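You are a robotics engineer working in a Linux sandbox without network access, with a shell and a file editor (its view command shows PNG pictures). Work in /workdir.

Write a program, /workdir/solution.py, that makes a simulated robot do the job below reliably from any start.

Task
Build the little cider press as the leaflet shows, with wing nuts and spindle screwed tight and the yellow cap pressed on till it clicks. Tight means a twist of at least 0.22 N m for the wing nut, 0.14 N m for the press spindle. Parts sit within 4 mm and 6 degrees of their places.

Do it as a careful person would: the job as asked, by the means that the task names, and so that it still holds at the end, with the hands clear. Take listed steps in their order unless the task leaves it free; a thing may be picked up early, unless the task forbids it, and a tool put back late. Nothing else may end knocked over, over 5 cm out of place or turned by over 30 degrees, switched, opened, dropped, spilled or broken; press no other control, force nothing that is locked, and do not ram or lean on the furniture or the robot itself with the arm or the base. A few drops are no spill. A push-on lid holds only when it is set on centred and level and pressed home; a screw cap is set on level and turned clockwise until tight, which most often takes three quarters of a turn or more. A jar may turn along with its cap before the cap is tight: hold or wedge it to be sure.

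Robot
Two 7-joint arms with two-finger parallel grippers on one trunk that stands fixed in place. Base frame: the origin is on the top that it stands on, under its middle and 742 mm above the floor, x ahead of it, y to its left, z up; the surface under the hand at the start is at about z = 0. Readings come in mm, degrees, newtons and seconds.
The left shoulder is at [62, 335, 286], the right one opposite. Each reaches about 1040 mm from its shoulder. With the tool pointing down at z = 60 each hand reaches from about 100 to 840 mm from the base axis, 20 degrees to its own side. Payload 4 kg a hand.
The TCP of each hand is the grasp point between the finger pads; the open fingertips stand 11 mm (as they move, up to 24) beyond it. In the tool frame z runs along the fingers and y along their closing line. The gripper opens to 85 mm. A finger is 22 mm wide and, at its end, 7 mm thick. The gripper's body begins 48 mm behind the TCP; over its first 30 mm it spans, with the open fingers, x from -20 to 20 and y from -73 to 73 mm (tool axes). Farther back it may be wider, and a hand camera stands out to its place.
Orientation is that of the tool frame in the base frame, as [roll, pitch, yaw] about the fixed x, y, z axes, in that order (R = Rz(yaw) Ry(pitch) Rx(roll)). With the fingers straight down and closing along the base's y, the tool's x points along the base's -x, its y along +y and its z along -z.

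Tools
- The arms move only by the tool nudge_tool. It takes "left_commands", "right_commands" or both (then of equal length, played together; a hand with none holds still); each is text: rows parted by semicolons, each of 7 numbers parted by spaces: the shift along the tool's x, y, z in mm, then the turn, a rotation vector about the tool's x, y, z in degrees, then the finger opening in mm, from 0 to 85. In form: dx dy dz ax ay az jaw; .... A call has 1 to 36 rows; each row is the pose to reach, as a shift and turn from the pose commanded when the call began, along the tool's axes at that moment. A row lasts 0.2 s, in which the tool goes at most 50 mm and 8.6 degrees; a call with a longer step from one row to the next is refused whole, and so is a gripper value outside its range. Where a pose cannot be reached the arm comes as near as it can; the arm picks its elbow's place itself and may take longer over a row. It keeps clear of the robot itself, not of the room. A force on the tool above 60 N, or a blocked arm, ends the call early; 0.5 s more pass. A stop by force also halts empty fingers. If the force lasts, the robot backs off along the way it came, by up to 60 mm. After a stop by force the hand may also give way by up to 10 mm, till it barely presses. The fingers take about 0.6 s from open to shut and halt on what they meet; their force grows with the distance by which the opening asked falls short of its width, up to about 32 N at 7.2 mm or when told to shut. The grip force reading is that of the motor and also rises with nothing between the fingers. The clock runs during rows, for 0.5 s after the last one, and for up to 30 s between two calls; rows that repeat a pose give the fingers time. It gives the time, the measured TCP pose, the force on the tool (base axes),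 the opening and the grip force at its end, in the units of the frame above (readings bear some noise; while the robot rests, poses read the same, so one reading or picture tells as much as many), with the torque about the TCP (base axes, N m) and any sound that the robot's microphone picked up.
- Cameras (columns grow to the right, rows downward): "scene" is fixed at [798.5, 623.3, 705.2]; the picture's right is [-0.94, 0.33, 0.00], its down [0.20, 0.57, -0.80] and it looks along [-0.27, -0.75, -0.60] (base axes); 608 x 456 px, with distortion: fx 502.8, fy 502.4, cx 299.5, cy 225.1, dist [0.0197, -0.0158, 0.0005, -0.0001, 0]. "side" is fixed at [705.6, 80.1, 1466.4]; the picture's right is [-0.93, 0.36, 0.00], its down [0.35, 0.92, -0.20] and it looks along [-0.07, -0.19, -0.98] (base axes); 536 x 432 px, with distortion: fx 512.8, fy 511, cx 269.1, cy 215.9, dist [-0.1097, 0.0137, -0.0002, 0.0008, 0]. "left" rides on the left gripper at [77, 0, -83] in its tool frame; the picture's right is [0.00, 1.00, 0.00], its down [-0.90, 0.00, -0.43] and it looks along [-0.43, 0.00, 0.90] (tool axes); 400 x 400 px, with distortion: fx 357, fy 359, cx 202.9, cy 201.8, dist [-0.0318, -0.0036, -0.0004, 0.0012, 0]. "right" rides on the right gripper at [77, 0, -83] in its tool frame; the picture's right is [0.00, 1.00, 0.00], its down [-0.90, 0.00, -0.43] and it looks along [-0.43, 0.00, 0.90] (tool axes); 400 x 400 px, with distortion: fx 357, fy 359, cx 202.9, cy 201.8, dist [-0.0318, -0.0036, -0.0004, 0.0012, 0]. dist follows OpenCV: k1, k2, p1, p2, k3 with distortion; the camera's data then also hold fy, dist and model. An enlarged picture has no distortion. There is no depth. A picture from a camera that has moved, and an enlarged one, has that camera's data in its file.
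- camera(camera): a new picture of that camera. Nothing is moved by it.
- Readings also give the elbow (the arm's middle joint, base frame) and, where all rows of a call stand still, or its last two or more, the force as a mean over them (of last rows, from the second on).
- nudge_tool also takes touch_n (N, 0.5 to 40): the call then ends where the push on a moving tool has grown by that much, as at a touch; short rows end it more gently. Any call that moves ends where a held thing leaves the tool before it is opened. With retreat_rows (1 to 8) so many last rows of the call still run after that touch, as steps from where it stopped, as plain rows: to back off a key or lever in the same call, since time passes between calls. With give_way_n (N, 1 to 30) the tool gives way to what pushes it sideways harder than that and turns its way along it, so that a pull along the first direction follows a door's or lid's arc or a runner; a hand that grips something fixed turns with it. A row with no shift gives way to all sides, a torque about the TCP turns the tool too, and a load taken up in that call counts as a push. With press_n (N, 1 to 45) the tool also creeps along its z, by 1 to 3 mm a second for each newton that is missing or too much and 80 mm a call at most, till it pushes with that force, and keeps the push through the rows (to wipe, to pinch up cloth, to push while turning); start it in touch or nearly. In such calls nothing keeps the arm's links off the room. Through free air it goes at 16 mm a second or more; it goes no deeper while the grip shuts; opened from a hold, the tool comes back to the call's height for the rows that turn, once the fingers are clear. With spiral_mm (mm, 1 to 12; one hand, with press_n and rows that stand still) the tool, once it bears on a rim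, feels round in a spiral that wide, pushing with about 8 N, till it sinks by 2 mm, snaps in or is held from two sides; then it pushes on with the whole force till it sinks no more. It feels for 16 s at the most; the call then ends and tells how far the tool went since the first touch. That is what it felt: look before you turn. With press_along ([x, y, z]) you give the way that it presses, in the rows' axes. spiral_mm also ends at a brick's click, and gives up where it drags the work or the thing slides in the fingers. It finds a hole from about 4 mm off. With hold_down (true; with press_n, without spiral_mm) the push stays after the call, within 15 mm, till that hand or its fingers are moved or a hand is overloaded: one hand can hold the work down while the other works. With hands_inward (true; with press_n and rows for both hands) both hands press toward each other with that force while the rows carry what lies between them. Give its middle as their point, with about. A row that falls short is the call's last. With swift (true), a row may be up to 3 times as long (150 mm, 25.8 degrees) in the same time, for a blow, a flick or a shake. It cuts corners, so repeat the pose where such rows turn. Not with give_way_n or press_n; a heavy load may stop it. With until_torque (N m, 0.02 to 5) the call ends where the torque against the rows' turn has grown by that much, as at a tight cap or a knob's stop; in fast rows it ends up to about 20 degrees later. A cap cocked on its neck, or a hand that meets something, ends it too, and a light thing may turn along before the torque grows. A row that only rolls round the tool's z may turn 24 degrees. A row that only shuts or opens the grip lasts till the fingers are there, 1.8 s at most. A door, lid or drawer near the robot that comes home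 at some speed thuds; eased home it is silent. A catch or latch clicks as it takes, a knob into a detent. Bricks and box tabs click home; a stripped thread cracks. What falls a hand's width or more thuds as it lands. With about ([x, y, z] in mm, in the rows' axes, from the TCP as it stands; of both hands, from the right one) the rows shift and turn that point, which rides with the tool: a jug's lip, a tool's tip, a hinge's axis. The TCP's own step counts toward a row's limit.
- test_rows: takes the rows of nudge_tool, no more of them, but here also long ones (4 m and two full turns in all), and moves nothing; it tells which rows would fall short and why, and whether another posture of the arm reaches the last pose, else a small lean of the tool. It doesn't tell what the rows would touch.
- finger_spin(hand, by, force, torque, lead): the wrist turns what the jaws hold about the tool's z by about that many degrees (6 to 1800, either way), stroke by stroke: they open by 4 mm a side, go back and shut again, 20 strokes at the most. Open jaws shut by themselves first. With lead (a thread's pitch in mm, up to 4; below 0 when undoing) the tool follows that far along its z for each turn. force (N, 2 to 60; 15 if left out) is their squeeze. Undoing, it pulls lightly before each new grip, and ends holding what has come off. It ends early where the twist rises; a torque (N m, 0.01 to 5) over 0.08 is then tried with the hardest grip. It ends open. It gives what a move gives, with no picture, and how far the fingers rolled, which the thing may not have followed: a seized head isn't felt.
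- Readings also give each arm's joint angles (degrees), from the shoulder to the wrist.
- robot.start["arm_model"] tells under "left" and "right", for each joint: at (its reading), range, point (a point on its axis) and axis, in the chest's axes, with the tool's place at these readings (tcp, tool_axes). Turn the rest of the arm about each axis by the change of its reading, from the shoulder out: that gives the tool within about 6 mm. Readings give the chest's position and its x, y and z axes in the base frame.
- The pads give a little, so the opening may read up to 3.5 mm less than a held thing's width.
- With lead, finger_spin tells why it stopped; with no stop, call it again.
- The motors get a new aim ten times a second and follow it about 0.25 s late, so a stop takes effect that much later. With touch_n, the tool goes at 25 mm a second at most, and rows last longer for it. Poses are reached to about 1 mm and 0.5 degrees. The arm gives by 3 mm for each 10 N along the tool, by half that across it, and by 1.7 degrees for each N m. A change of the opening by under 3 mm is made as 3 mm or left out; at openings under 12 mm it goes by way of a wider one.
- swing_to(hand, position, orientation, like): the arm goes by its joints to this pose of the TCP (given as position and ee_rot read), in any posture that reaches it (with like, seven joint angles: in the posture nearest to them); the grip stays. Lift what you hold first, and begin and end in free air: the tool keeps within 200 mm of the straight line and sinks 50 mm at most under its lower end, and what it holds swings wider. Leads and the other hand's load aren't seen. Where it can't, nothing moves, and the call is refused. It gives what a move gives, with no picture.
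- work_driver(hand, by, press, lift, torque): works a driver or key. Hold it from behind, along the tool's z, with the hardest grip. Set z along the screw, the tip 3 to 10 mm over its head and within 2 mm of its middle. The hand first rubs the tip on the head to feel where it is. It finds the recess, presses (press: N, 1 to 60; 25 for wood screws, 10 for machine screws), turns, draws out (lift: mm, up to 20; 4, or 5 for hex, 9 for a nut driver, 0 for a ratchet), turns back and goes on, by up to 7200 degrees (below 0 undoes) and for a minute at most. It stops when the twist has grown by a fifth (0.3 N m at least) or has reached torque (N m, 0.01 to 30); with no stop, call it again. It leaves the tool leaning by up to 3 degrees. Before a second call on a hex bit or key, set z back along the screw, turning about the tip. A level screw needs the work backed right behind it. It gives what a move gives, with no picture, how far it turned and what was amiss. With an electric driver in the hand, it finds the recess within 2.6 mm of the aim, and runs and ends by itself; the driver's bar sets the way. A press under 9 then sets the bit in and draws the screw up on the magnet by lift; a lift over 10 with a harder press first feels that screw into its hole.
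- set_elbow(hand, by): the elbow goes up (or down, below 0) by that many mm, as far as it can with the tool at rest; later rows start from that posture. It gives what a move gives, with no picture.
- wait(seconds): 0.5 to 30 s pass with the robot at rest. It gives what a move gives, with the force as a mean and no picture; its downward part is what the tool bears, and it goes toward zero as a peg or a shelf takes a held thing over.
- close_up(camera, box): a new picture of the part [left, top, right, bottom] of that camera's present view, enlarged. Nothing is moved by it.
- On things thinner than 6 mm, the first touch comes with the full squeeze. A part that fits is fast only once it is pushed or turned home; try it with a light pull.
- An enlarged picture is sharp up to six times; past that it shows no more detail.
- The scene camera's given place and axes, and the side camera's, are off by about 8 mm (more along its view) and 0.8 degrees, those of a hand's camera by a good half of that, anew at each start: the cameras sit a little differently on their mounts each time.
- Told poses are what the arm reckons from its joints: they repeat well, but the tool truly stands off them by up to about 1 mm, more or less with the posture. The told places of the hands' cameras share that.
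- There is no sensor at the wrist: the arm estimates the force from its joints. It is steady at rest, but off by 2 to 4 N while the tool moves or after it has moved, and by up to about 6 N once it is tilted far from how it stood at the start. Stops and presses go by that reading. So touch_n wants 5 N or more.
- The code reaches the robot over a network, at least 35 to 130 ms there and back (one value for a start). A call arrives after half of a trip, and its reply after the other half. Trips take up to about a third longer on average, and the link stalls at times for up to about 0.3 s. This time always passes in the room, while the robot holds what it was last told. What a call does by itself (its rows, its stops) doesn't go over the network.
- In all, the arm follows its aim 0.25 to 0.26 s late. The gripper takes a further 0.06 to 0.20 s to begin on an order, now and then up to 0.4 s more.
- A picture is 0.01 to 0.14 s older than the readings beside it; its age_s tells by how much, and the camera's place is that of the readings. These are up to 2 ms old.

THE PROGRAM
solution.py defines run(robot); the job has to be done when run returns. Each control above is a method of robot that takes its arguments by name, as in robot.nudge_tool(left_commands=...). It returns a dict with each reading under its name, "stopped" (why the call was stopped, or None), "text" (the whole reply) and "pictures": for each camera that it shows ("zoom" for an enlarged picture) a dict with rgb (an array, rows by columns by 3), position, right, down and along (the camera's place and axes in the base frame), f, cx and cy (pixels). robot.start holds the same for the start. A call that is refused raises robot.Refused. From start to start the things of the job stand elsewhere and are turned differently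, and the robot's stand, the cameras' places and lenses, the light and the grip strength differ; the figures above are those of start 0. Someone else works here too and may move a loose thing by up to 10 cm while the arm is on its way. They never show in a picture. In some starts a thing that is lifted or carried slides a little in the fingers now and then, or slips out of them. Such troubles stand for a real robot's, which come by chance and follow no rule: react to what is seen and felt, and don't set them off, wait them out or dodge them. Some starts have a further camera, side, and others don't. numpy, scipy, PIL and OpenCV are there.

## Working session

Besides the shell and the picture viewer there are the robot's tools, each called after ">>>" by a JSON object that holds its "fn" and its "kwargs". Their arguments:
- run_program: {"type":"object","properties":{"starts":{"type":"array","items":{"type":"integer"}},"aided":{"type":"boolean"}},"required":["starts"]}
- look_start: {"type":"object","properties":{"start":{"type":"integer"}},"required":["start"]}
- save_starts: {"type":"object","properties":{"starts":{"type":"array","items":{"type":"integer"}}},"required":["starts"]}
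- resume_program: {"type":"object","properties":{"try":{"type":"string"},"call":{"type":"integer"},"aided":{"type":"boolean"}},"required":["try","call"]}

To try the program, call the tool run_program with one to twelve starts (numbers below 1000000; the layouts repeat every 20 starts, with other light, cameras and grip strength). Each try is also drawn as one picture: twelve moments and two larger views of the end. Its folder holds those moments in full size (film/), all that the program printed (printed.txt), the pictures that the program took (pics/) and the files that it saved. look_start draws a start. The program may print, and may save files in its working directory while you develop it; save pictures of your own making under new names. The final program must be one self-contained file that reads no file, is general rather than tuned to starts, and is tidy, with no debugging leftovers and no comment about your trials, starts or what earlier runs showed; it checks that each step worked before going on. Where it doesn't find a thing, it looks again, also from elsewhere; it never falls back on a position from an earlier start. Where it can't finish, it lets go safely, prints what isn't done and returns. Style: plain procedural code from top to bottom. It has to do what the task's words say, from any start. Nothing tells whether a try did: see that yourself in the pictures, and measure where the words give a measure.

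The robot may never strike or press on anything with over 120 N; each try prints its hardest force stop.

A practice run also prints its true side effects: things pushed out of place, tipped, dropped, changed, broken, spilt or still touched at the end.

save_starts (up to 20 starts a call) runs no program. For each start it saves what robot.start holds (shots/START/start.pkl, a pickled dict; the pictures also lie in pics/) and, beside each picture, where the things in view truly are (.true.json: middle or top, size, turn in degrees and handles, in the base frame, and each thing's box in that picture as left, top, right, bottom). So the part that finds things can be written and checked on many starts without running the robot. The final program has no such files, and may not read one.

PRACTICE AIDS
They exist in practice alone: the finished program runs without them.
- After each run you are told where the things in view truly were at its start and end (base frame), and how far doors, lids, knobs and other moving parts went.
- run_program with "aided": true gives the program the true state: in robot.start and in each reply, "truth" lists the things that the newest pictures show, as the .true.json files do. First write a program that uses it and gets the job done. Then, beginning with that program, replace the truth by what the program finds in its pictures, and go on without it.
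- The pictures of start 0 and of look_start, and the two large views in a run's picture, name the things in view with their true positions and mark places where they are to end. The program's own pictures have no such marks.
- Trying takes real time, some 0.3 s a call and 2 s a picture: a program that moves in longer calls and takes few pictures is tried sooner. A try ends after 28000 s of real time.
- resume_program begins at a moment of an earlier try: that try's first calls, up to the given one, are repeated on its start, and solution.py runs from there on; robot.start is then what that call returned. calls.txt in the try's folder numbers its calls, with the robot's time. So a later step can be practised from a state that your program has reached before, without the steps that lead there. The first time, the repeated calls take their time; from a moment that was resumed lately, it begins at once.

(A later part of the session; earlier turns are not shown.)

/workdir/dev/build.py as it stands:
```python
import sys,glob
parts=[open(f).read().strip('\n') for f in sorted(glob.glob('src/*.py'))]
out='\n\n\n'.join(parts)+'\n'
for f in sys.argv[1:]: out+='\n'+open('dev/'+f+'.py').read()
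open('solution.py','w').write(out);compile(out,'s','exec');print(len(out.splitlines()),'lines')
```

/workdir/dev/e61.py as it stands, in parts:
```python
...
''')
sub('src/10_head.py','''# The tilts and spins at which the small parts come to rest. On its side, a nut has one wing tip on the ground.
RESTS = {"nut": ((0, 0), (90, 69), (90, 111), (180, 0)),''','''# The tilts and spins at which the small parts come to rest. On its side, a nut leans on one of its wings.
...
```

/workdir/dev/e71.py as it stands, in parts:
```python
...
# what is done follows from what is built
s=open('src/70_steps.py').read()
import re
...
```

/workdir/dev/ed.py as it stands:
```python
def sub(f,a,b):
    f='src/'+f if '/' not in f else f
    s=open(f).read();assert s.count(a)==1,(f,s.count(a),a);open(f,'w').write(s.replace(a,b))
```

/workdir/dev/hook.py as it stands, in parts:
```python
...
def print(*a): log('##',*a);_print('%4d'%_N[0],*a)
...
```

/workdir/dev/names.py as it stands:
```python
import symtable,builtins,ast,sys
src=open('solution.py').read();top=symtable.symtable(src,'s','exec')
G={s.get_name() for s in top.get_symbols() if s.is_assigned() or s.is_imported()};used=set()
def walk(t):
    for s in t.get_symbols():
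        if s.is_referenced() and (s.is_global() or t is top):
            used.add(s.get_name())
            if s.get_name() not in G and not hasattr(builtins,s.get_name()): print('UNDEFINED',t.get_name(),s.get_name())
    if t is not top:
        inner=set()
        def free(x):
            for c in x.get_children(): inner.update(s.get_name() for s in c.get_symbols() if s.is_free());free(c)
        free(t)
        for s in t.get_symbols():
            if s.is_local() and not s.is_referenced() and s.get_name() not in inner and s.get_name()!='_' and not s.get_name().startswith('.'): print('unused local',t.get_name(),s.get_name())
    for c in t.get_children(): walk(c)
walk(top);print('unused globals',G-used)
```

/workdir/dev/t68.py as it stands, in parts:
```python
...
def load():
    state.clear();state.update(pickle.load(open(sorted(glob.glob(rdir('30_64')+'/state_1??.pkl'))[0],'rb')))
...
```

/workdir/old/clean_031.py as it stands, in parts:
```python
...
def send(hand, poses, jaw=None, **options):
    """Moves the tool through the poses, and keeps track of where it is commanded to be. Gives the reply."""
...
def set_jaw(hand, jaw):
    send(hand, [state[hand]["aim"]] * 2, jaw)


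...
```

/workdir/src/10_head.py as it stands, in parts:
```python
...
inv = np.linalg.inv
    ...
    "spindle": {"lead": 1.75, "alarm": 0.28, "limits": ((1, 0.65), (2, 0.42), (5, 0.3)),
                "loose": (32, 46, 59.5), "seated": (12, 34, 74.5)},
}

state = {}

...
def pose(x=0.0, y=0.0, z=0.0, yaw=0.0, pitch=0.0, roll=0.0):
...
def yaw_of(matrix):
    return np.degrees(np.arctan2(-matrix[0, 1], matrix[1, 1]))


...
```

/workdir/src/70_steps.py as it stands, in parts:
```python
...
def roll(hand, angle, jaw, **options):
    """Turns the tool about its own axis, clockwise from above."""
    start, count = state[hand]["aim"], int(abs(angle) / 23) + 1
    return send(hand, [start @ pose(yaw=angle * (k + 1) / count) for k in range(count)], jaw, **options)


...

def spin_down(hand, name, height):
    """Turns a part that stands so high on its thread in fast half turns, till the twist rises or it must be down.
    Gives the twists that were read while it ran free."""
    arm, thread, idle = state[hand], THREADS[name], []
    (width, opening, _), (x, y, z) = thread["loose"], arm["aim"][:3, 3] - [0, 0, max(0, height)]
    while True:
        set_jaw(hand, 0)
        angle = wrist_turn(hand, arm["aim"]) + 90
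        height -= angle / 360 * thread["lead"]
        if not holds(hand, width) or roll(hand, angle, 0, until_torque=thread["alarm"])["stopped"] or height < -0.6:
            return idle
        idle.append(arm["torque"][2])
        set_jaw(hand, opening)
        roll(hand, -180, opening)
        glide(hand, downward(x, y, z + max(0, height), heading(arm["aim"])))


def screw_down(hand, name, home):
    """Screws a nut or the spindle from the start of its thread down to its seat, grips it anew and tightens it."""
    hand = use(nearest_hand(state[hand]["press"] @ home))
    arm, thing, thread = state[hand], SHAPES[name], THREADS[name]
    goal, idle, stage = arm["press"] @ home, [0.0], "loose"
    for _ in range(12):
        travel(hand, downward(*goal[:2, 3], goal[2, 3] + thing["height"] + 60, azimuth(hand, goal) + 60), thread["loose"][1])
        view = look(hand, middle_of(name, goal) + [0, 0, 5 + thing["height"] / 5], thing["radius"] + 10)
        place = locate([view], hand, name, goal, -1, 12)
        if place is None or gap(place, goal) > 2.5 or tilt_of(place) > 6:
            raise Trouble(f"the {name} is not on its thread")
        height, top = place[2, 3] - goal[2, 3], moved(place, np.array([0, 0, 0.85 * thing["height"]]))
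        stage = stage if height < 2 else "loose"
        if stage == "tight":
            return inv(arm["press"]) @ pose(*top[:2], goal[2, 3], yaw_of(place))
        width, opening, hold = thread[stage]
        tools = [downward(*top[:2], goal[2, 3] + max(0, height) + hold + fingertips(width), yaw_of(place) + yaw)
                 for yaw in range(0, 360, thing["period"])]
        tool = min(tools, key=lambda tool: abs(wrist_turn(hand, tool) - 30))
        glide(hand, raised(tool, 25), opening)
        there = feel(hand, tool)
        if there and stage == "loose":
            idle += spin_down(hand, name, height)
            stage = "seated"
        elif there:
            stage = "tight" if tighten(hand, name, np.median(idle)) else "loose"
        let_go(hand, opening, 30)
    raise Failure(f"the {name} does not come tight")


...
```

```bash
cd /workdir && cat src/60_handle.py
```

```text
# ---------------------------------------------------------------- choosing a grip
# A grip is the tool's pose in the part's frame. Goals are pairs of a cost and a pose in the press's frame.

def skew_of(pinch):
    """How far the faces that the two pads meet stand to either side of the closing line."""
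    return pinch["width"] / 2 * np.tan(np.radians(wrapped(pinch["yaw"], 90)))


def contact(pinch, grip):
    """How long a stretch of the pinched faces the pads meet."""
    x, z = np.mgrid[-10:11, 0:24].reshape(2, -1)
    pad = moved(grip, np.c_[x, 0 * x, fingertips(pinch["width"]) - z])
    pad = pad[(pad[:, 2] >= pinch["low"]) & (pad[:, 2] <= pinch["high"])]
    across = pad @ np.cross(grip[:3, 1], [0, 0, 1])
    faces = [pad[np.abs(across - side * skew_of(pinch)) <= max(pinch["length"], 1)] for side in (-1, 1)]
    return min(norm(np.ptp(face, axis=0)) if len(face) else 0.0 for face in faces)


def grips_of(name, place):
    """The ways to pinch a part that lies at a place: their costs, pinches and grips. A skew pinch goes right to the ground."""
    ground, slope = lowest(name, place), np.degrees(np.arctan2(place[2, 1], place[2, 0]))
    for rank, pinch in enumerate(PINCHES[name]):
        tip, skew = fingertips(pinch["width"]), skew_of(pinch) != 0
        corners = np.array([[x, y * (pinch["opening"] / 2 + 7), tip] for x in (-11, 11) for y in (-1, 1)])
        if pinch["length"] == 0 or name == "hoop":
            yaws = (slope if tilt_of(place) > 2 else 0) + np.arange(0, 360, 30)
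        else:
            yaws = (pinch["yaw"], pinch["yaw"] + 180)
        shifts = {"beam": [(x, 0) for x in (0, -40, 40, -75, 75, -110, 110)], "hoop": [(0, -HOOP_RADIUS), (0, HOOP_RADIUS)]}
        for yaw, lean in itertools.product(yaws, (-90, 90) if skew else range(-176, 177, 8)):
            turn = downward(0, 0, pinch["hold"] + 5 + 11 * abs(np.sin(np.radians(lean))), yaw)
            if tilt_of(place @ turn @ pose(pitch=lean)) < 180 - (10 if skew else STEEPEST_LEAN) or abs((place @ turn)[2, 1]) > 0.6:
                continue
            for (x, y), up in itertools.product(shifts.get(name, [(0, 0)]), (0, -4, -8, -14, -22, -44, 6, 13.5)):
                tool = place @ turn @ pose(x, y, -up, pitch=lean) @ pose(z=5 - tip)
                depth = ground - moved(tool, corners)[:, 2].min()
                grip = inv(place) @ raised(tool, depth + 0.3 if skew else max(0.0, depth + 1.8))
                cost = (12 if name == "nut" else 6) * rank + abs(x) / 8 + 3 * bool(up) + abs(up) / 3
                stretch = contact(pinch, grip)
                if stretch >= 4:
                    yield cost + 2 * max(0, 8 - stretch), pinch, grip


def crowding(room, tools, things, overlap=0):
    """A cost for coming near things with the hand at some poses; it is BARRED to overlap them by more than so much."""
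    free = min(clearance(room, tool, things) for tool in tools)
    return max(0.0, 8 - free) / 2 + 5 * max(0.0, -free) + BARRED * (free < -overlap)


def best_goal(hand, name, pinch, grip, goals, limit=BARRED):
    """The cost and the pose of the goal that suits a grip best, of those that cost less than the limit."""
    part, press, options, best = PARTS[name], state[hand]["press"], [], None
    for cost, goal in goals:
        tool = press @ goal @ grip
        cost += strain(hand, tool)
        if cost < limit:
            camera_outside = tool[:2, 0] @ (tool - press)[:2, 3] > 0
            options.append((cost + strain(hand, raised(tool, part["mouth"] + 15)) / 1.01 + 1.5 * camera_outside, press @ goal))
    for cost, goal in sorted(options, key=lambda option: option[0]):
        if cost < min(limit, 0.9 * BARRED):
            room, tool = hand_shape(pinch["width"], pinch["width"] + 9), raised(goal @ grip, part["rest"] - 1)
            cost += crowding(room, [tool], fixed_things(hand)) + crowding(room, [tool], loose_parts())
            cost += BARRED * (clearance(body_of(name), raised(goal, part["rest"]), loose_parts()) < 2)
            limit, best = (cost, goal) if cost < limit else (limit, best)
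    return limit, best


def stand_off(name, pinch, grip):
    """How far back along its axis the tool must be for the fingertips to be clear of the part."""
    points = moved(inv(grip), SHAPES[name]["points"])
    return fingertips(pinch["width"]) - points[np.abs(points[:, 0]) < 25, 2].min() + 8


def plan(name, guess, goals, failed=(), overlap=0):
    """The hand, the part's pose, the pinch and the grip that suit both its place and a goal, unlike the tool poses
    that keep failing. The hand may brush past other loose parts by the overlap."""
    options, best, limit = [], None, 0.9 * BARRED
    for place in [guess, upended(name, guess)] if name in REVERSIBLE and tilt_of(guess) > 30 else [guess]:
        for cost, pinch, grip in grips_of(name, place):
            tool = place @ grip
            cost += 12 * max(0, sum(np.abs(six_of(inv(tool) @ other)).max() < 7 for other in failed) - 1)
            options += [(cost + strain(hand, tool) + 2 * is_parked(hand), hand, place, pinch, grip) for hand in HANDS]
    for cost, hand, place, pinch, grip in sorted(options, key=lambda option: option[0]):
        if cost >= limit:
            break
        tool = place @ grip
        way = [tool @ pose(z=-back) for back in np.linspace(0, stand_off(name, pinch, grip) + 35, 3)]
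        grazing = (tool @ state[hand]["mount"])[2, 2] > -0.5
        cost += max(strain(hand, way[-1]), strain(hand, raised(tool, 60))) / 1.01
        cost += 3 * (grazing or is_screened(hand, tool, middle_of(name, place), standing(hand) + loose_parts()))
        cost += best_goal(hand, name, pinch, grip, goals, limit - cost)[0] if cost < limit else 0
        for extra, opening in ((0, pinch["opening"]), (4, pinch["width"] + 9)):
            room = hand_shape(pinch["width"], opening)
            if cost + extra < limit - 0.5 and clearance(room, tool, [(body_of(name), place)]) > -0.5:
                extra += (crowding(room, way, fixed_things(hand)) + crowding(room, way, loose_parts(), overlap)
                          + crowding(room, [tool], state["stands"], 15))
                if cost + extra < limit - 0.5:
                    limit, best = cost + extra, (hand, place, dict(pinch, opening=opening), grip)
    return best


def resting_goals(name, near):
    """Free places on the board for a part to be gripped anew: upright if it can be, else as nearly so as it can.
    A squat part that is let go on the edge of its underside falls upright."""
    press, thing, things = state["left"]["press"], SHAPES[name], standing("left") + loose_parts() + state["stands"]
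    taken = moved(inv(press), np.r_[points_of(things), [moved(at, other["middle"]) for other, at in things]])[:, :2]
    spots, goals = np.mgrid[-380:381:20, -70:131:20].reshape(2, -1).T, []
    costs = (norm(spots - middle_of(name, inv(press) @ near)[:2], axis=1) / 50 + np.abs(spots[:, 1] - 50) / 30
             - np.minimum(cdist(spots, taken).min(axis=1), 80) / 6)
    costs[hidden(moved(press, np.insert(spots, 2, BOARD + 2, axis=1)), np.array([0, 0, 1e6]), things)] = np.inf
    spins = range(0, 360, thing["period"] // 2 or 30)
    tilts = (90,) if name in ("stave", "block", "spindle") else (38, 90)
    turns = [np.eye(4), pose(pitch=180)] + [pose(pitch=tilt) @ pose(yaw=spin) for tilt in tilts for spin in spins]
    while len(goals) < 70 * len(turns) and costs.min() < np.inf:
        spot, cost = spots[costs.argmin()], costs.min() + 15
        costs[norm(spots - spot, axis=1) < 70] = np.inf
        nearby = taken[norm(taken - spot, axis=1) < thing["radius"] + 12]
        for yaw, turn in itertools.product(range(0, 360, 30), turns):
            goal = pose(*spot, 0, yaw) @ turn @ pose(*-thing["middle"])
            goal = raised(goal, BOARD - lowest(name, goal))
            if cdist(moved(goal, thing["points"][::4])[:, :2], nearby).min(initial=99) > 12:
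                goals.append((cost + tilt_of(goal), goal))
    return goals


# ---------------------------------------------------------------- taking and placing

def holds(hand, width):
    return -4 < state[hand]["width"] - width < 3


def let_go(hand, opening, distance):
    """Opens the fingers and draws them back along the tool."""
    state[hand]["load"] = None
    set_jaw(hand, opening)
    glide(hand, state[hand]["aim"] @ pose(z=-distance), step=25)


def drag(name, place):
    """Draws a part that lies low towards free room with the shut fingertips on its top. Tells whether a hand could get there."""
    points, press = moved(place, body_of(name)["points"]), state["left"]["press"]
    tall = points_of(fixed_things("left") + loose_parts() + state["stands"])
    tall = tall[tall[:, 2] > points[:, 2].min() + 4, :2]
    top = points[points[:, 2] > points[:, 2].max() - 2]
    top = top[norm(top - top.mean(axis=0), axis=1).argmin()] if name == "hoop" else top.mean(axis=0)

    def merit(way):
        room = sum(min(50, cdist((points + share * way)[::3, :2], tall).min()) for share in (0.2, 0.5, 1))
        return room - abs(moved(inv(press), top + way)[1] - 50) / 4 - abs(way @ place[:3, 0]) * (name in ("beam", "handle"))

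    way, options = max(circle(40, 0, sides=12), key=merit), []
    for hand, yaw, pitch, roll in itertools.product(HANDS, range(0, 360, 30), (0, -18, 18, -36, 36), (0, -25, 25)):
        tool = downward(*top, yaw) @ pose(pitch=pitch, roll=roll) @ pose(z=-fingertips(0))
        ends = (tool, pose(*way) @ tool, raised(tool, 45))
        cost = max(strain(hand, end) for end in ends)
        if cost < BARRED and lowest(name, place) < FLOOR + 5:
            options.append((cost + crowding(hand_shape(0, 4), ends, fixed_things(hand) + loose_parts()), hand, tool))
    cost, hand, tool = min(options, key=lambda option: option[0], default=(BARRED, None, None))
    if cost < BARRED:
        state["trail"] = top + way
        travel(use(hand), raised(tool, 45), 0)
        if not feel(hand, raised(tool, -8), 6):
            start = state[hand]["aim"]
            send(hand, between(start, pose(*way) @ start, 2), press_n=6, press_along=(-tool[2, :3]).tolist())
        lift(hand, 45)
    return cost < BARRED


def fetch(name, guess, goals, failed):
    """Lifts the part that lies at about the guessed place. Gives the hand that holds it. The hand wants to see
    the part between its fingers first, unless a search has just shown that it is there all the same."""
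    for overlap in (0, 4):
        way = plan(name, guess, goals, failed, overlap) or plan(name, guess, resting_goals(name, guess), failed, overlap)
        if way:
            break
    else:
        if state["found"][name] or not drag(name, guess):
            state["found"][name].append(guess)
        raise Trouble(f"the {name} lies where the fingers cannot get at it")
    hand, guess, pinch, grip = way
    arm, back, wary = state[use(hand)], stand_off(name, pinch, grip), all(gap(guess @ grip, tool) > 25 for tool in failed)
    failed.append(guess @ grip)
    state["trail"] = middle_of(name, guess)
    travel(hand, guess @ grip @ pose(z=-back - 35), pinch["opening"])
    place = inspect(hand, name, guess)
    if place is None and wary:
        raise Trouble(f"the {name} is not where it was seen")
    place = guess if place is None else place
    if np.abs(six_of(inv(guess) @ place)).max() > 6:
        state["found"][name].insert(0, place)
        state["trail"] = None
        raise Trouble(f"the {name} has shifted")
    if tilt_of(guess) > 1:
        place = raised(place, lowest(name, guess) - lowest(name, place))
    glide(hand, place @ grip @ pose(z=-back))
    feel(hand, place @ grip)
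    seen = inspect(hand, name, place)
    if seen is None or gap(seen, place) > 3.5:
        seen = None if wary else place
    if seen is not None and norm((arm["pose"] - place @ grip)[:3, 3]) < 4:
        set_jaw(hand, 0)
    if arm["jaw"] > 0 or not holds(hand, pinch["width"]):
        let_go(hand, pinch["opening"], back + 20)
        raise Trouble(f"the {name} was not gripped")
    centred = inv(grip)
    centred[[0, 2], 3] = (inv(arm["pose"]) @ seen)[[0, 2], 3]
    arm.update(load=name, pinch=pinch, grip=inv(centred), source=seen)
    state["trail"] = None
    lift(hand, 18 + max([7] + [stand["height"] for stand, _ in stand_under(name, seen)]))
    return hand


def measure_hold(hand):
    """Finds from a picture how the part lies in the fingers now: as before, or slid down and swung, or else
    shifted any way between the pads. Gives the view."""
    arm, name = state[hand], state[hand]["load"]
    thing = SHAPES[name]
    view = look(hand, middle_of(name, held_pose(hand)), thing["radius"] + 12)
    check_load(hand)
    tool, others = view["tool"], standing(hand)
    expected = tool @ inv(arm["grip"])
    pads = tool @ pose(z=fingertips(arm["width"]) - 6) @ pose(pitch=np.degrees(np.arctan2(-tool[2, 0], -tool[2, 2])))
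    edges = visible_edges(thing, expected, view, others)
    spin = bool(thing["period"]) or abs(expected[:3, 2] @ pads[:3, 2]) < 0.9
    place, quality = fit([view], thing, expected, (0.7, 0.7, 1.5, 0.7, 1, 0.7 * spin), others=others, pivot=pads)
    for aside, yaws, margin in (([0], [0], 0.1), (range(-8, 9, 2), (-6, 0, 6) if spin else [0], 0.18)):
        changes = itertools.product(aside, [0], range(-5, 15), yaws, range(-24, 25, 2))
        slides = pads @ np.array([pose(*change) for change in changes]) @ inv(pads) @ expected
        ranks = np.argsort(-agreement(view, slides, edges[::1 + len(edges) // 120], 2.0).mean(axis=1))
        freedom = (0.5 + max(aside) / 6, 0.7, 3, 1.5, 4, 2 * spin)
        slid, merit = best_fit([view], thing, slides[ranks[:25:6]], freedom, others=others, pivot=pads)
        if merit > quality + margin:
            place, quality = slid, merit
    if quality < 0.4 or not holds(hand, arm["pinch"]["width"]):
        raise Trouble(f"the {name} lies askew in the fingers")
    arm["grip"] = inv(place) @ tool
    return view


def tip_target(hand, point):
    """The aim that brings the middle of the held part's underside to a point, without turning the tool."""
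    arm = state[hand]
    target = arm["aim"].copy()
    target[:3, 3] = point + (arm["pose"] - held_pose(hand))[:3, 3]
    return target


def goal_error(hand, view, goal):
    """How far a view shows the goal to be off, going by the floor's stripes under a stave and by the spindle under the cap."""
    name, press = state[hand]["load"], state[hand]["press"]
    thing, place = (SHAPES["stripes"], press) if name == "stave" else (SHAPES["spindle"], press @ dict(state["built"])["spindle"])
    others = [(other, at) for other, at in standing(hand) if other is not thing] + [(SHAPES[name], held_pose(hand))]
    seen, quality = fit([view], thing, place, (1, 1, 0, 0, 0, 0.1), (1.2, 0.8), others)
    return (seen @ inv(place) @ goal - goal)[:3, 3] * (quality > 0.6)


def insert(hand, goal):
    """Lowers the held part into its place, as far as the fingers can follow it, and lets it go."""
    arm, name = state[hand], state[hand]["load"]
    part, width, hover = PARTS[name], arm["pinch"]["width"], PARTS[name]["mouth"] + 13
    room = hand_shape(width, width + 9)
    travel(hand, raised(goal @ arm["grip"], hover + 2))
    for x, y in ((0, 0), (0, 0), (0, 0.8), (0, -0.8), (1.2, 0), (-1.2, 0), (0, 1.6), (0, -1.6), (2.4, 0), (-2.4, 0)):
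        for _ in range(3):
            view = measure_hold(hand)
            turn = six_of(inv(goal) @ held_pose(hand))[3:]
            depth = next((depth for depth in np.arange(-3, part["mouth"], 0.5)
                          if clearance(room, raised(goal @ arm["grip"], depth), standing(hand)) > 1.2), BARRED)
            if depth > part["rest"] + 1 or strain(hand, goal @ arm["grip"]) >= BARRED:
                raise Trouble(f"the {name} cannot be set in as it lies in the fingers")
            if norm(turn) > 0.8:
                glide(hand, raised(goal @ arm["grip"], hover))
            if norm(turn) < 3:
                break
        point = moved(pose(*goal[:3, 3], heading(arm["pose"])), np.array([x, y, 0]))
        point += goal_error(hand, view, goal) if name in ("stave", "cap") else 0
        glide(hand, tip_target(hand, point + [0, 0, hover - 2]))
        feel(hand, tip_target(hand, point + [0, 0, depth]), 7)
        height = held_pose(hand)[2, 3] - goal[2, 3]
        if height < max(part["rest"], depth + 1):
            let_go(hand, width + 9, stand_off(name, arm["pinch"], arm["grip"]) + 32)
            return
        lift(hand, hover - height)
        if height > part["mouth"] + 6:
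            break
    raise Trouble(f"the {name} does not go in")


def resting_place(hand, goals):
    """Where to set the held part down, if possible so that the next grip can take it to a goal or turn it farther up."""
    arm, name = state[hand], state[hand]["load"]
    rests, places = resting_goals(name, held_pose(hand)), []
    while len(places) < 10:
        place = best_goal(hand, name, arm["pinch"], arm["grip"], rests)[1]
        if place is None:
            break
        if not goals or plan(name, place, goals + [rest for rest in rests if tilt_of(rest[1]) < tilt_of(place) - 45]):
            return place
        places.append(place)
        tried = inv(arm["press"]) @ place
        rests = [(cost + 3 * (gap(rest, tried) < 60), rest) for cost, rest in rests if not np.allclose(rest, tried)]
    return (places + [arm["source"]])[0]


def set_down(hand, goals=()):
    """Sets a part that is still held down on the board, or else on what is under it."""
    arm, name = state[hand], state[hand]["load"]
    if name:
        with contextlib.suppress(Trouble):
            travel(hand, raised(resting_place(hand, goals) @ arm["grip"], 30))
    if arm["load"]:
        feel(hand, raised(arm["aim"], -15 - lowest(name, held_pose(hand))), 6)
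        state["trail"] = middle_of(name, held_pose(hand))
        let_go(hand, arm["pinch"]["opening"], stand_off(name, arm["pinch"], arm["grip"]) + 20)


def locate(views, hand, name, goal, low, high):
    """The pose of a part that has been let go between two heights above its goal, or None."""
    thing, others, starts = SHAPES[name], standing(hand), []
    for yaw in np.arange(0, thing["period"], 4) if name in ("nut", "spindle") else [0]:
        stack = np.array([raised(goal, z) @ pose(yaw=yaw) for z in np.arange(low, high + 0.1, 0.7)])
        scores = sum(agreement(view, stack, visible_edges(thing, stack[0], view, others), 1.5).mean(axis=1) for view in views)
        starts += [(scores[k], stack[k]) for k in np.argsort(-scores)[:2]]
    starts = [start for _, start in sorted(starts, key=lambda start: -start[0])[:6]] + [goal]
    loose = 1.5 if name in ("hoop", "plate", "block") else 0.4
    place, quality = best_fit(views, thing, starts, (loose, loose, 2, 1, 1, 3 * bool(thing["period"])), others=others)
    return place if quality > 0.35 else None
```

```bash
cd /workdir && grep -n "def send" -A42 src/40_motion.py && grep -n "def wrist_angles" -A16 src/40_motion.py && grep -n "def set_jaw" -A10 src/40_motion.py && python3 - <<'E'
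import pickle,glob
f=sorted(glob.glob('shots/*/start.pkl'))[0]
s=pickle.load(open(f,'rb'))
m=s['arm_model']['left']
print(m if len(str(m))<1500 else str(m)[:1500])
E
```

```text
124:def send(hand, poses, jaw=None, **options):
125-    """Moves the tool through the poses, and keeps track of where it is commanded to be. Gives the reply."""
126-    arm = state[hand]
127-    jaw = arm["jaw"] if jaw is None else jaw
128-    text = "; ".join(" ".join(f"{value:.3f}" for value in [*six_of(inv(arm["aim"]) @ step), jaw]) for step in poses)
129-    reply = note(state["robot"].nudge_tool(**{hand + "_commands": text}, **options))
130-    aim, way = poses[-1], poses[-1][:3, 3] - arm["aim"][:3, 3]
131-    if reply["stopped"] and "touch_n" in options:
132-        aim = pose(*way * (way @ (arm["pose"] - aim)[:3, 3]) / (way @ way)) @ aim
133-    elif reply["stopped"] or np.abs(six_of(inv(aim) @ arm["pose"])[3:]).max() > 4:
134-        aim = arm["pose"]
135-    arm.update(aim=aim, jaw=jaw)
136-    check_load(hand)
137-    return reply
138-
139-
140-def between(start, end, step=45.0):
141-    """Poses along the straight way, the last of them the end."""
142-    change = six_of(inv(start) @ end)
143-    count = int(max(norm(change[:3]) / step, norm(change[3:]) / 8)) + 1
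144-    return [start @ twist(change * (k + 1) / count) for k in range(count)]
145-
146-
147-def follow(hand, poses, jaw=None):
148-    """Moves through free air, where the readings of the arm at rest also tell how true the kept aim is."""
149-    arm = state[hand]
150-    while poses:
151-        poses = between(arm["aim"], poses[0]) + poses[1:]
152-        reply = send(hand, poses[:21], jaw)
153-        if np.abs(six_of(inv(arm["aim"]) @ arm["pose"])).max() > 1.5:
154-            note(state["robot"].wait(seconds=0.7))
155-            check_load(hand)
156-        error, poses = six_of(inv(arm["aim"]) @ arm["pose"]), poses[21:]
157-        arm["aim"] = arm["aim"] @ twist(error * (1.0 if np.abs(error).max() > 1.5 else 0.3))
158-        if reply["stopped"]:
159-            raise Trouble(f"the {hand} hand was {reply['stopped']}")
160-
161-
162-def glide(hand, target, jaw=None, step=45.0):
163-    follow(hand, between(state[hand]["aim"], target, step), jaw)
164-
165-
166-def lift(hand, height):
90:def wrist_angles(hand, tool):
91-    """About how far the last three joints are from their middles at this pose, with the elbow up."""
92-    x, y, z = wrist_offset(hand, tool)
93-    stretch = norm([x, y, z])
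94-    bend = np.arccos(np.clip((FOREARM ** 2 + stretch ** 2 - UPPER_ARM ** 2) / (2 * FOREARM * stretch), -1, 1))
95-    turn = pose(yaw=np.degrees(np.arctan2(y, x)), pitch=np.degrees(np.arccos(z / stretch) + bend)).T @ tool
96-    return np.degrees(np.arctan2(turn[1, 2], turn[0, 2])), tilt_of(turn), np.degrees(np.arctan2(turn[2, 1], turn[2, 0]))
97-
98-
99-def wrist_turn(hand, tool):
100-    return wrist_angles(hand, tool)[2]
101-
102-
103-def strain(hand, tool):
104-    """A cost that grows with the tool's lean and towards the limits of the arm, and is BARRED beyond them."""
105-    offset, lean = wrist_offset(hand, tool), 180 - tilt_of(tool)
106-    crossing = (offset + SHOULDER[hand])[1] * (1 if hand == "right" else -1)
176:def set_jaw(hand, jaw):
177-    send(hand, [state[hand]["aim"]] * 2, jaw)
178-
179-
180-def clear_heights(hand, way):
181-    """For each tool pose of a way, the height at which the hand and its load pass over what may be under them."""
182-    arm, body = state[hand], hand_shape(12, 85)["points"][::3]
183-    if arm["load"]:
184-        body = np.r_[body, moved(inv(arm["grip"]), SHAPES[arm["load"]]["points"][::2])]
185-    tops, least = points_of(fixed_things(hand) + loose_parts() + state["stands"]), headway()
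186-    tops, heights = tops[tops[:, 2] > least], []
{'at': [26.37, 40.27, -16.45, 53.12, 10.54, 87.81, 140.53], 'range': [[-175.0, 175.0], [-126.0, 126.0], [-175.0, 175.0], [2.0, 145.0], [-175.0, 175.0], [-117.0, 117.0], [-175.0, 175.0]], 'point': [[60.0, 330.0, -128.3], [62.4, 334.8, 0.0], [187.1, 280.1, 160.6], [305.0, 214.8, 322.2], [461.8, 77.6, 315.5], [543.4, 10.1, 311.5], [543.3, 9.9, 144.0]], 'axis': [[0.0, 0.0, -1.0], [0.4442, 0.8959, 0.0], [0.5792, -0.2871, 0.763], [0.6196, 0.7633, -0.1831], [0.7714, -0.6353, -0.038], [0.6357, 0.7719, -0.0003], [0.0001, -0.0004, -1.0]], 'slides': [False, False, False, False, False, False, False], 'tcp': [543.3, 9.9, 2.0], 'tool_axes': [[-1.0, 0.0001, -0.0001], [0.0001, 1.0, -0.0004], [0.0001, -0.0004, -1.0]]}
```

```bash
cd /workdir && ls runs | tail -8 && cat dev/fin.py && ls runs/031_start68 && cat runs/031_start68/printed.txt | tail -20
```

```text
031_start73
031_start74
031_start75
031_start76
031_start77
032_start64
033_start64
034_start64
import sys,glob,re,cv2,numpy as np
rows=[[],[]]
for d in sorted(glob.glob(f'runs/{sys.argv[1]}_start*')):
    z=sorted(glob.glob(d+'/pics/*_zoom.png'),key=lambda p:int(re.search(r'/(\d+)_zoom',p)[1]))[-1]
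    a=cv2.resize(cv2.imread(z),(240,240));cv2.putText(a,d.split('start')[1],(5,22),0,.7,(255,255,255),2)
    f=cv2.imread(sorted(glob.glob(d+'/film/*.png'))[-1]);b,g,r=[f[...,k].astype(float)+12 for k in range(3)]
    m=cv2.blur(((r>2.2*g)&(g<1.35*b)).astype(np.float32),(61,61));m[:f.shape[0]//4]=0;y,x=np.unravel_index(m.argmax(),m.shape);s=f.shape[0]//5
    c=cv2.resize(cv2.getRectSubPix(f,(2*s,2*s),(float(x),float(y))),(240,240),interpolation=cv2.INTER_CUBIC)
    rows[0].append(np.vstack([a,c]))
R=rows[0]+[np.zeros_like(rows[0][0])]*(-len(rows[0])%6)
cv2.imwrite('dev/m.png',np.vstack([np.hstack(R[k:k+6]) for k in range(0,len(R),6)]))
calls.txt
film
film.png
pics
printed.txt
solution.py
The press is built.
```

```bash
cd /workdir && PYTHONPATH=dev python3 - <<'E'
from ed import sub
sub('src/70_steps.py','''def spin_down(hand, name, height):''','''def start_thread(hand, yaw):
    """Turns the spindle, which stands at a yaw to the beam, back out of its thread and slowly in again. From where
    the thread takes, it is whole turns to the seat, so the square ends in line with the beam."""
    set_jaw(hand, 0)
    roll(hand, -((LEAD_IN - yaw) % 90), 0)
    send(hand, [state[hand]["aim"] @ pose(yaw=1.5 * (k + 1)) for k in range(30)])


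def spin_down(hand, name, height):''')
sub('src/70_steps.py','''        if there and stage == "loose":
            idle +=''','''        if there and stage == "loose":
            if name == "spindle" and height > 9:
                start_thread(hand, yaw_of(inv(goal) @ place))
            idle +=''')
sub('src/10_head.py','''"seated": (12, 34, 74.5)},
}
''','''"seated": (12, 34, 74.5)},
}
LEAD_IN = 14  # degrees that the spindle turns before its thread takes
''')
E
python3 dev/build.py && python3 dev/names.py | tail -5; timeout 500 python3 dev/t24.py 2>&1 | tail -8; grep -h "locate" runs/030_*/log.txt | grep "spindle \[" | head -30 | cut -c1-150
```

```text
1684 lines
unused local homes yaw
unused local homes cost
unused local build stave
unused local run built
unused globals {'POST_TOP', 'run'}
23_13 plate left hand 15 load 15 rows 23 y -93..-0 zmax 282 strain 0 0.7s
23_13 block left hand 15 load 12 rows 32 y -60..0 zmax 279 strain 0 0.7s
23_13 beam left hand 3 load 15 rows 19 y 0..160 zmax 248 strain 1 0.4s
23_13 nut left hand 3 load 12 rows 24 y -0..150 zmax 249 strain 4 0.6s
23_13 nut left hand 3 load 12 rows 34 y -3..160 zmax 250 strain 8 1.0s
23_13 spindle left hand 15 load 15 rows 20 y 0..150 zmax 291 strain 3 0.9s
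23_13 handle left hand 2 load 15 rows 24 y 0..110 zmax 274 strain 0 0.7s
23_13 cap left hand 2 load 15 rows 27 y -0..92 zmax 274 strain 3 0.9s
 772 1356.2 locate right spindle [ 0.4 -0.  10.1 -0.1 -0.5 -0.4] v[135] q0.84 0.84 0.83 0.83 0.84 0.82 0.08 
 841 1488.1 locate right spindle [ 0.4  0.1 -1.  -0.2 -0.7 12. ] v[136] q0.78 0.76 0.77 0.75 0.76 0.78 0.69 
 853 1502.8 locate right spindle [ 0.5  0.1 -0.8 -0.1 -0.7 -0.5] v[137] q0.84 0.84 0.84 0.83 0.79 0.84 0.84 
 727 1234.3 locate right spindle [ 0.4 -0.  11.4 -0.5 -0.1 88.9] v[118] q0.77 0.78 0.77 0.77 0.78 0.73 0.11 
 746 1264.2 locate right spindle [ 0.3  0.   9.  -0.4 -0.1 55.9] v[119] q0.80 0.79 0.79 0.80 0.79 0.78 0.08 
 765 1299.0 locate right spindle [ 0.4 -0.   7.1 -0.5 -0.2 33.5] v[120] q0.76 0.75 0.74 0.74 0.73 0.73 0.18 
 784 1331.6 locate right spindle [ 0.4 -0.1  4.8 -0.3 -0.4  9.5] v[121] q0.77 0.79 0.77 0.75 0.79 0.75 0.72 
 818 1393.1 locate right spindle [ 0.2  0.1 -0.1 -0.3 -0.2  7. ] v[122] q0.77 0.76 0.78 0.73 0.72 0.76 0.76 
 830 1407.5 locate right spindle [ 0.2  0.2 -0.2 -0.2 -0.2  2.7] v[123] q0.77 0.76 0.78 0.77 0.79 0.76 0.78 
 673 1192.0 locate left spindle [ 0.2  0.4 11.8  0.5  0.2 -0.1] v[113] q0.80 0.79 0.79 0.80 0.76 0.77 0.17 
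 717 1275.6 locate left spindle [ 0.5  0.3  6.1  0.5 -0.2 75.5] v[114] q0.81 0.79 0.82 0.81 0.79 0.66 0.40 
 741 1323.3 locate left spindle [ 0.3  0.3  2.3  0.5  0.  39.8] v[115] q0.75 0.74 0.74 0.75 0.74 0.72 0.60 
 760 1353.4 locate left spindle [ 0.1  0.3  0.9  0.5  0.4 10.5] v[116] q0.71 0.58 0.68 0.69 0.64 0.57 0.69 
 772 1372.2 locate left spindle [0.1 0.3 0.2 0.5 0.5 1.6] v[117] q0.63 0.68 0.62 0.67 0.78 0.73 0.78 
 720 1237.2 locate left spindle [-0.2 -0.4 11.2 -0.2  0.4 89.1] v[116] q0.80 0.80 0.79 0.79 0.80 0.78 0.17 
 790 1377.3 locate left spindle [-0.1 -0.4 -0.5 -0.4  0.2 14.9] v[117] q0.76 0.77 0.74 0.74 0.76 0.76 0.72 
 803 1397.0 locate left spindle [-0.1 -0.4 -0.8 -0.4  0.2  1.2] v[118] q0.78 0.79 0.80 0.78 0.77 0.78 0.78 
 678 1155.3 locate right spindle [ 0.5 -0.  11.2 -0.2 -0.7 88.9] v[113] q0.78 0.78 0.80 0.78 0.80 0.77 0.14 
 738 1274.6 locate right spindle [ 0.5  0.   1.   0.2 -0.6 24.6] v[114] q0.73 0.72 0.71 0.76 0.71 0.73 0.59 
 771 1324.0 locate right spindle [ 0.3  0.   0.   0.4 -0.4 16. ] v[115] q0.72 0.67 0.74 0.72 0.74 0.67 0.62 
 785 1345.6 locate right spindle [ 0.3 -0.   0.1  0.3 -0.5 13. ] v[116] q0.74 0.74 0.74 0.74 0.73 0.69 0.69 
 798 1365.2 locate right spindle [ 0.3 -0.1  0.4  0.3 -0.4  0.7] v[117] q0.78 0.77 0.76 0.78 0.79 0.76 0.79 
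 667 1138.7 locate right spindle [ 0.7 -0.  11.6 -0.5 -0.6 88.8] v[114] q0.83 0.83 0.81 0.82 0.83 0.82 0.21 
 736 1270.3 locate right spindle [ 0.6 -0.1  0.4 -0.  -0.6  3.2] v[115] q0.81 0.80 0.77 0.81 0.79 0.81 0.80 
 748 1284.9 locate right spindle [ 0.6 -0.1  0.1 -0.5 -0.6 88.7] v[116] q0.82 0.82 0.82 0.82 0.80 0.81 0.82 
 746 1302.9 locate right spindle [-0.2 -0.5 10.4 -0.3  0.6 89.6] v[133] q0.82 0.83 0.83 0.83 0.82 0.81 0.14 
 815 1430.0 locate right spindle [-0.1 -0.3 -0.8 -0.4  0.2  5. ] v[134] q0.80 0.79 0.79 0.81 0.76 0.79 0.80 
 826 1443.0 locate right spindle [-0.2 -0.4 -0.6 -0.2  0.7 90. ] v[135] q0.82 0.83 0.81 0.82 0.82 0.83 0.82 
 729 1223.5 locate right spindle [ 0.4 -0.  11.1 -0.4 -0.4 89.9] v[131] q0.79 0.78 0.79 0.79 0.79 0.79 0.10 
 753 1266.3 locate right spindle [ 0.5 -0.1  8.2 -0.2 -0.6 22.2] v[132] q0.80 0.80 0.80 0.78 0.80 0.74 0.12 
```

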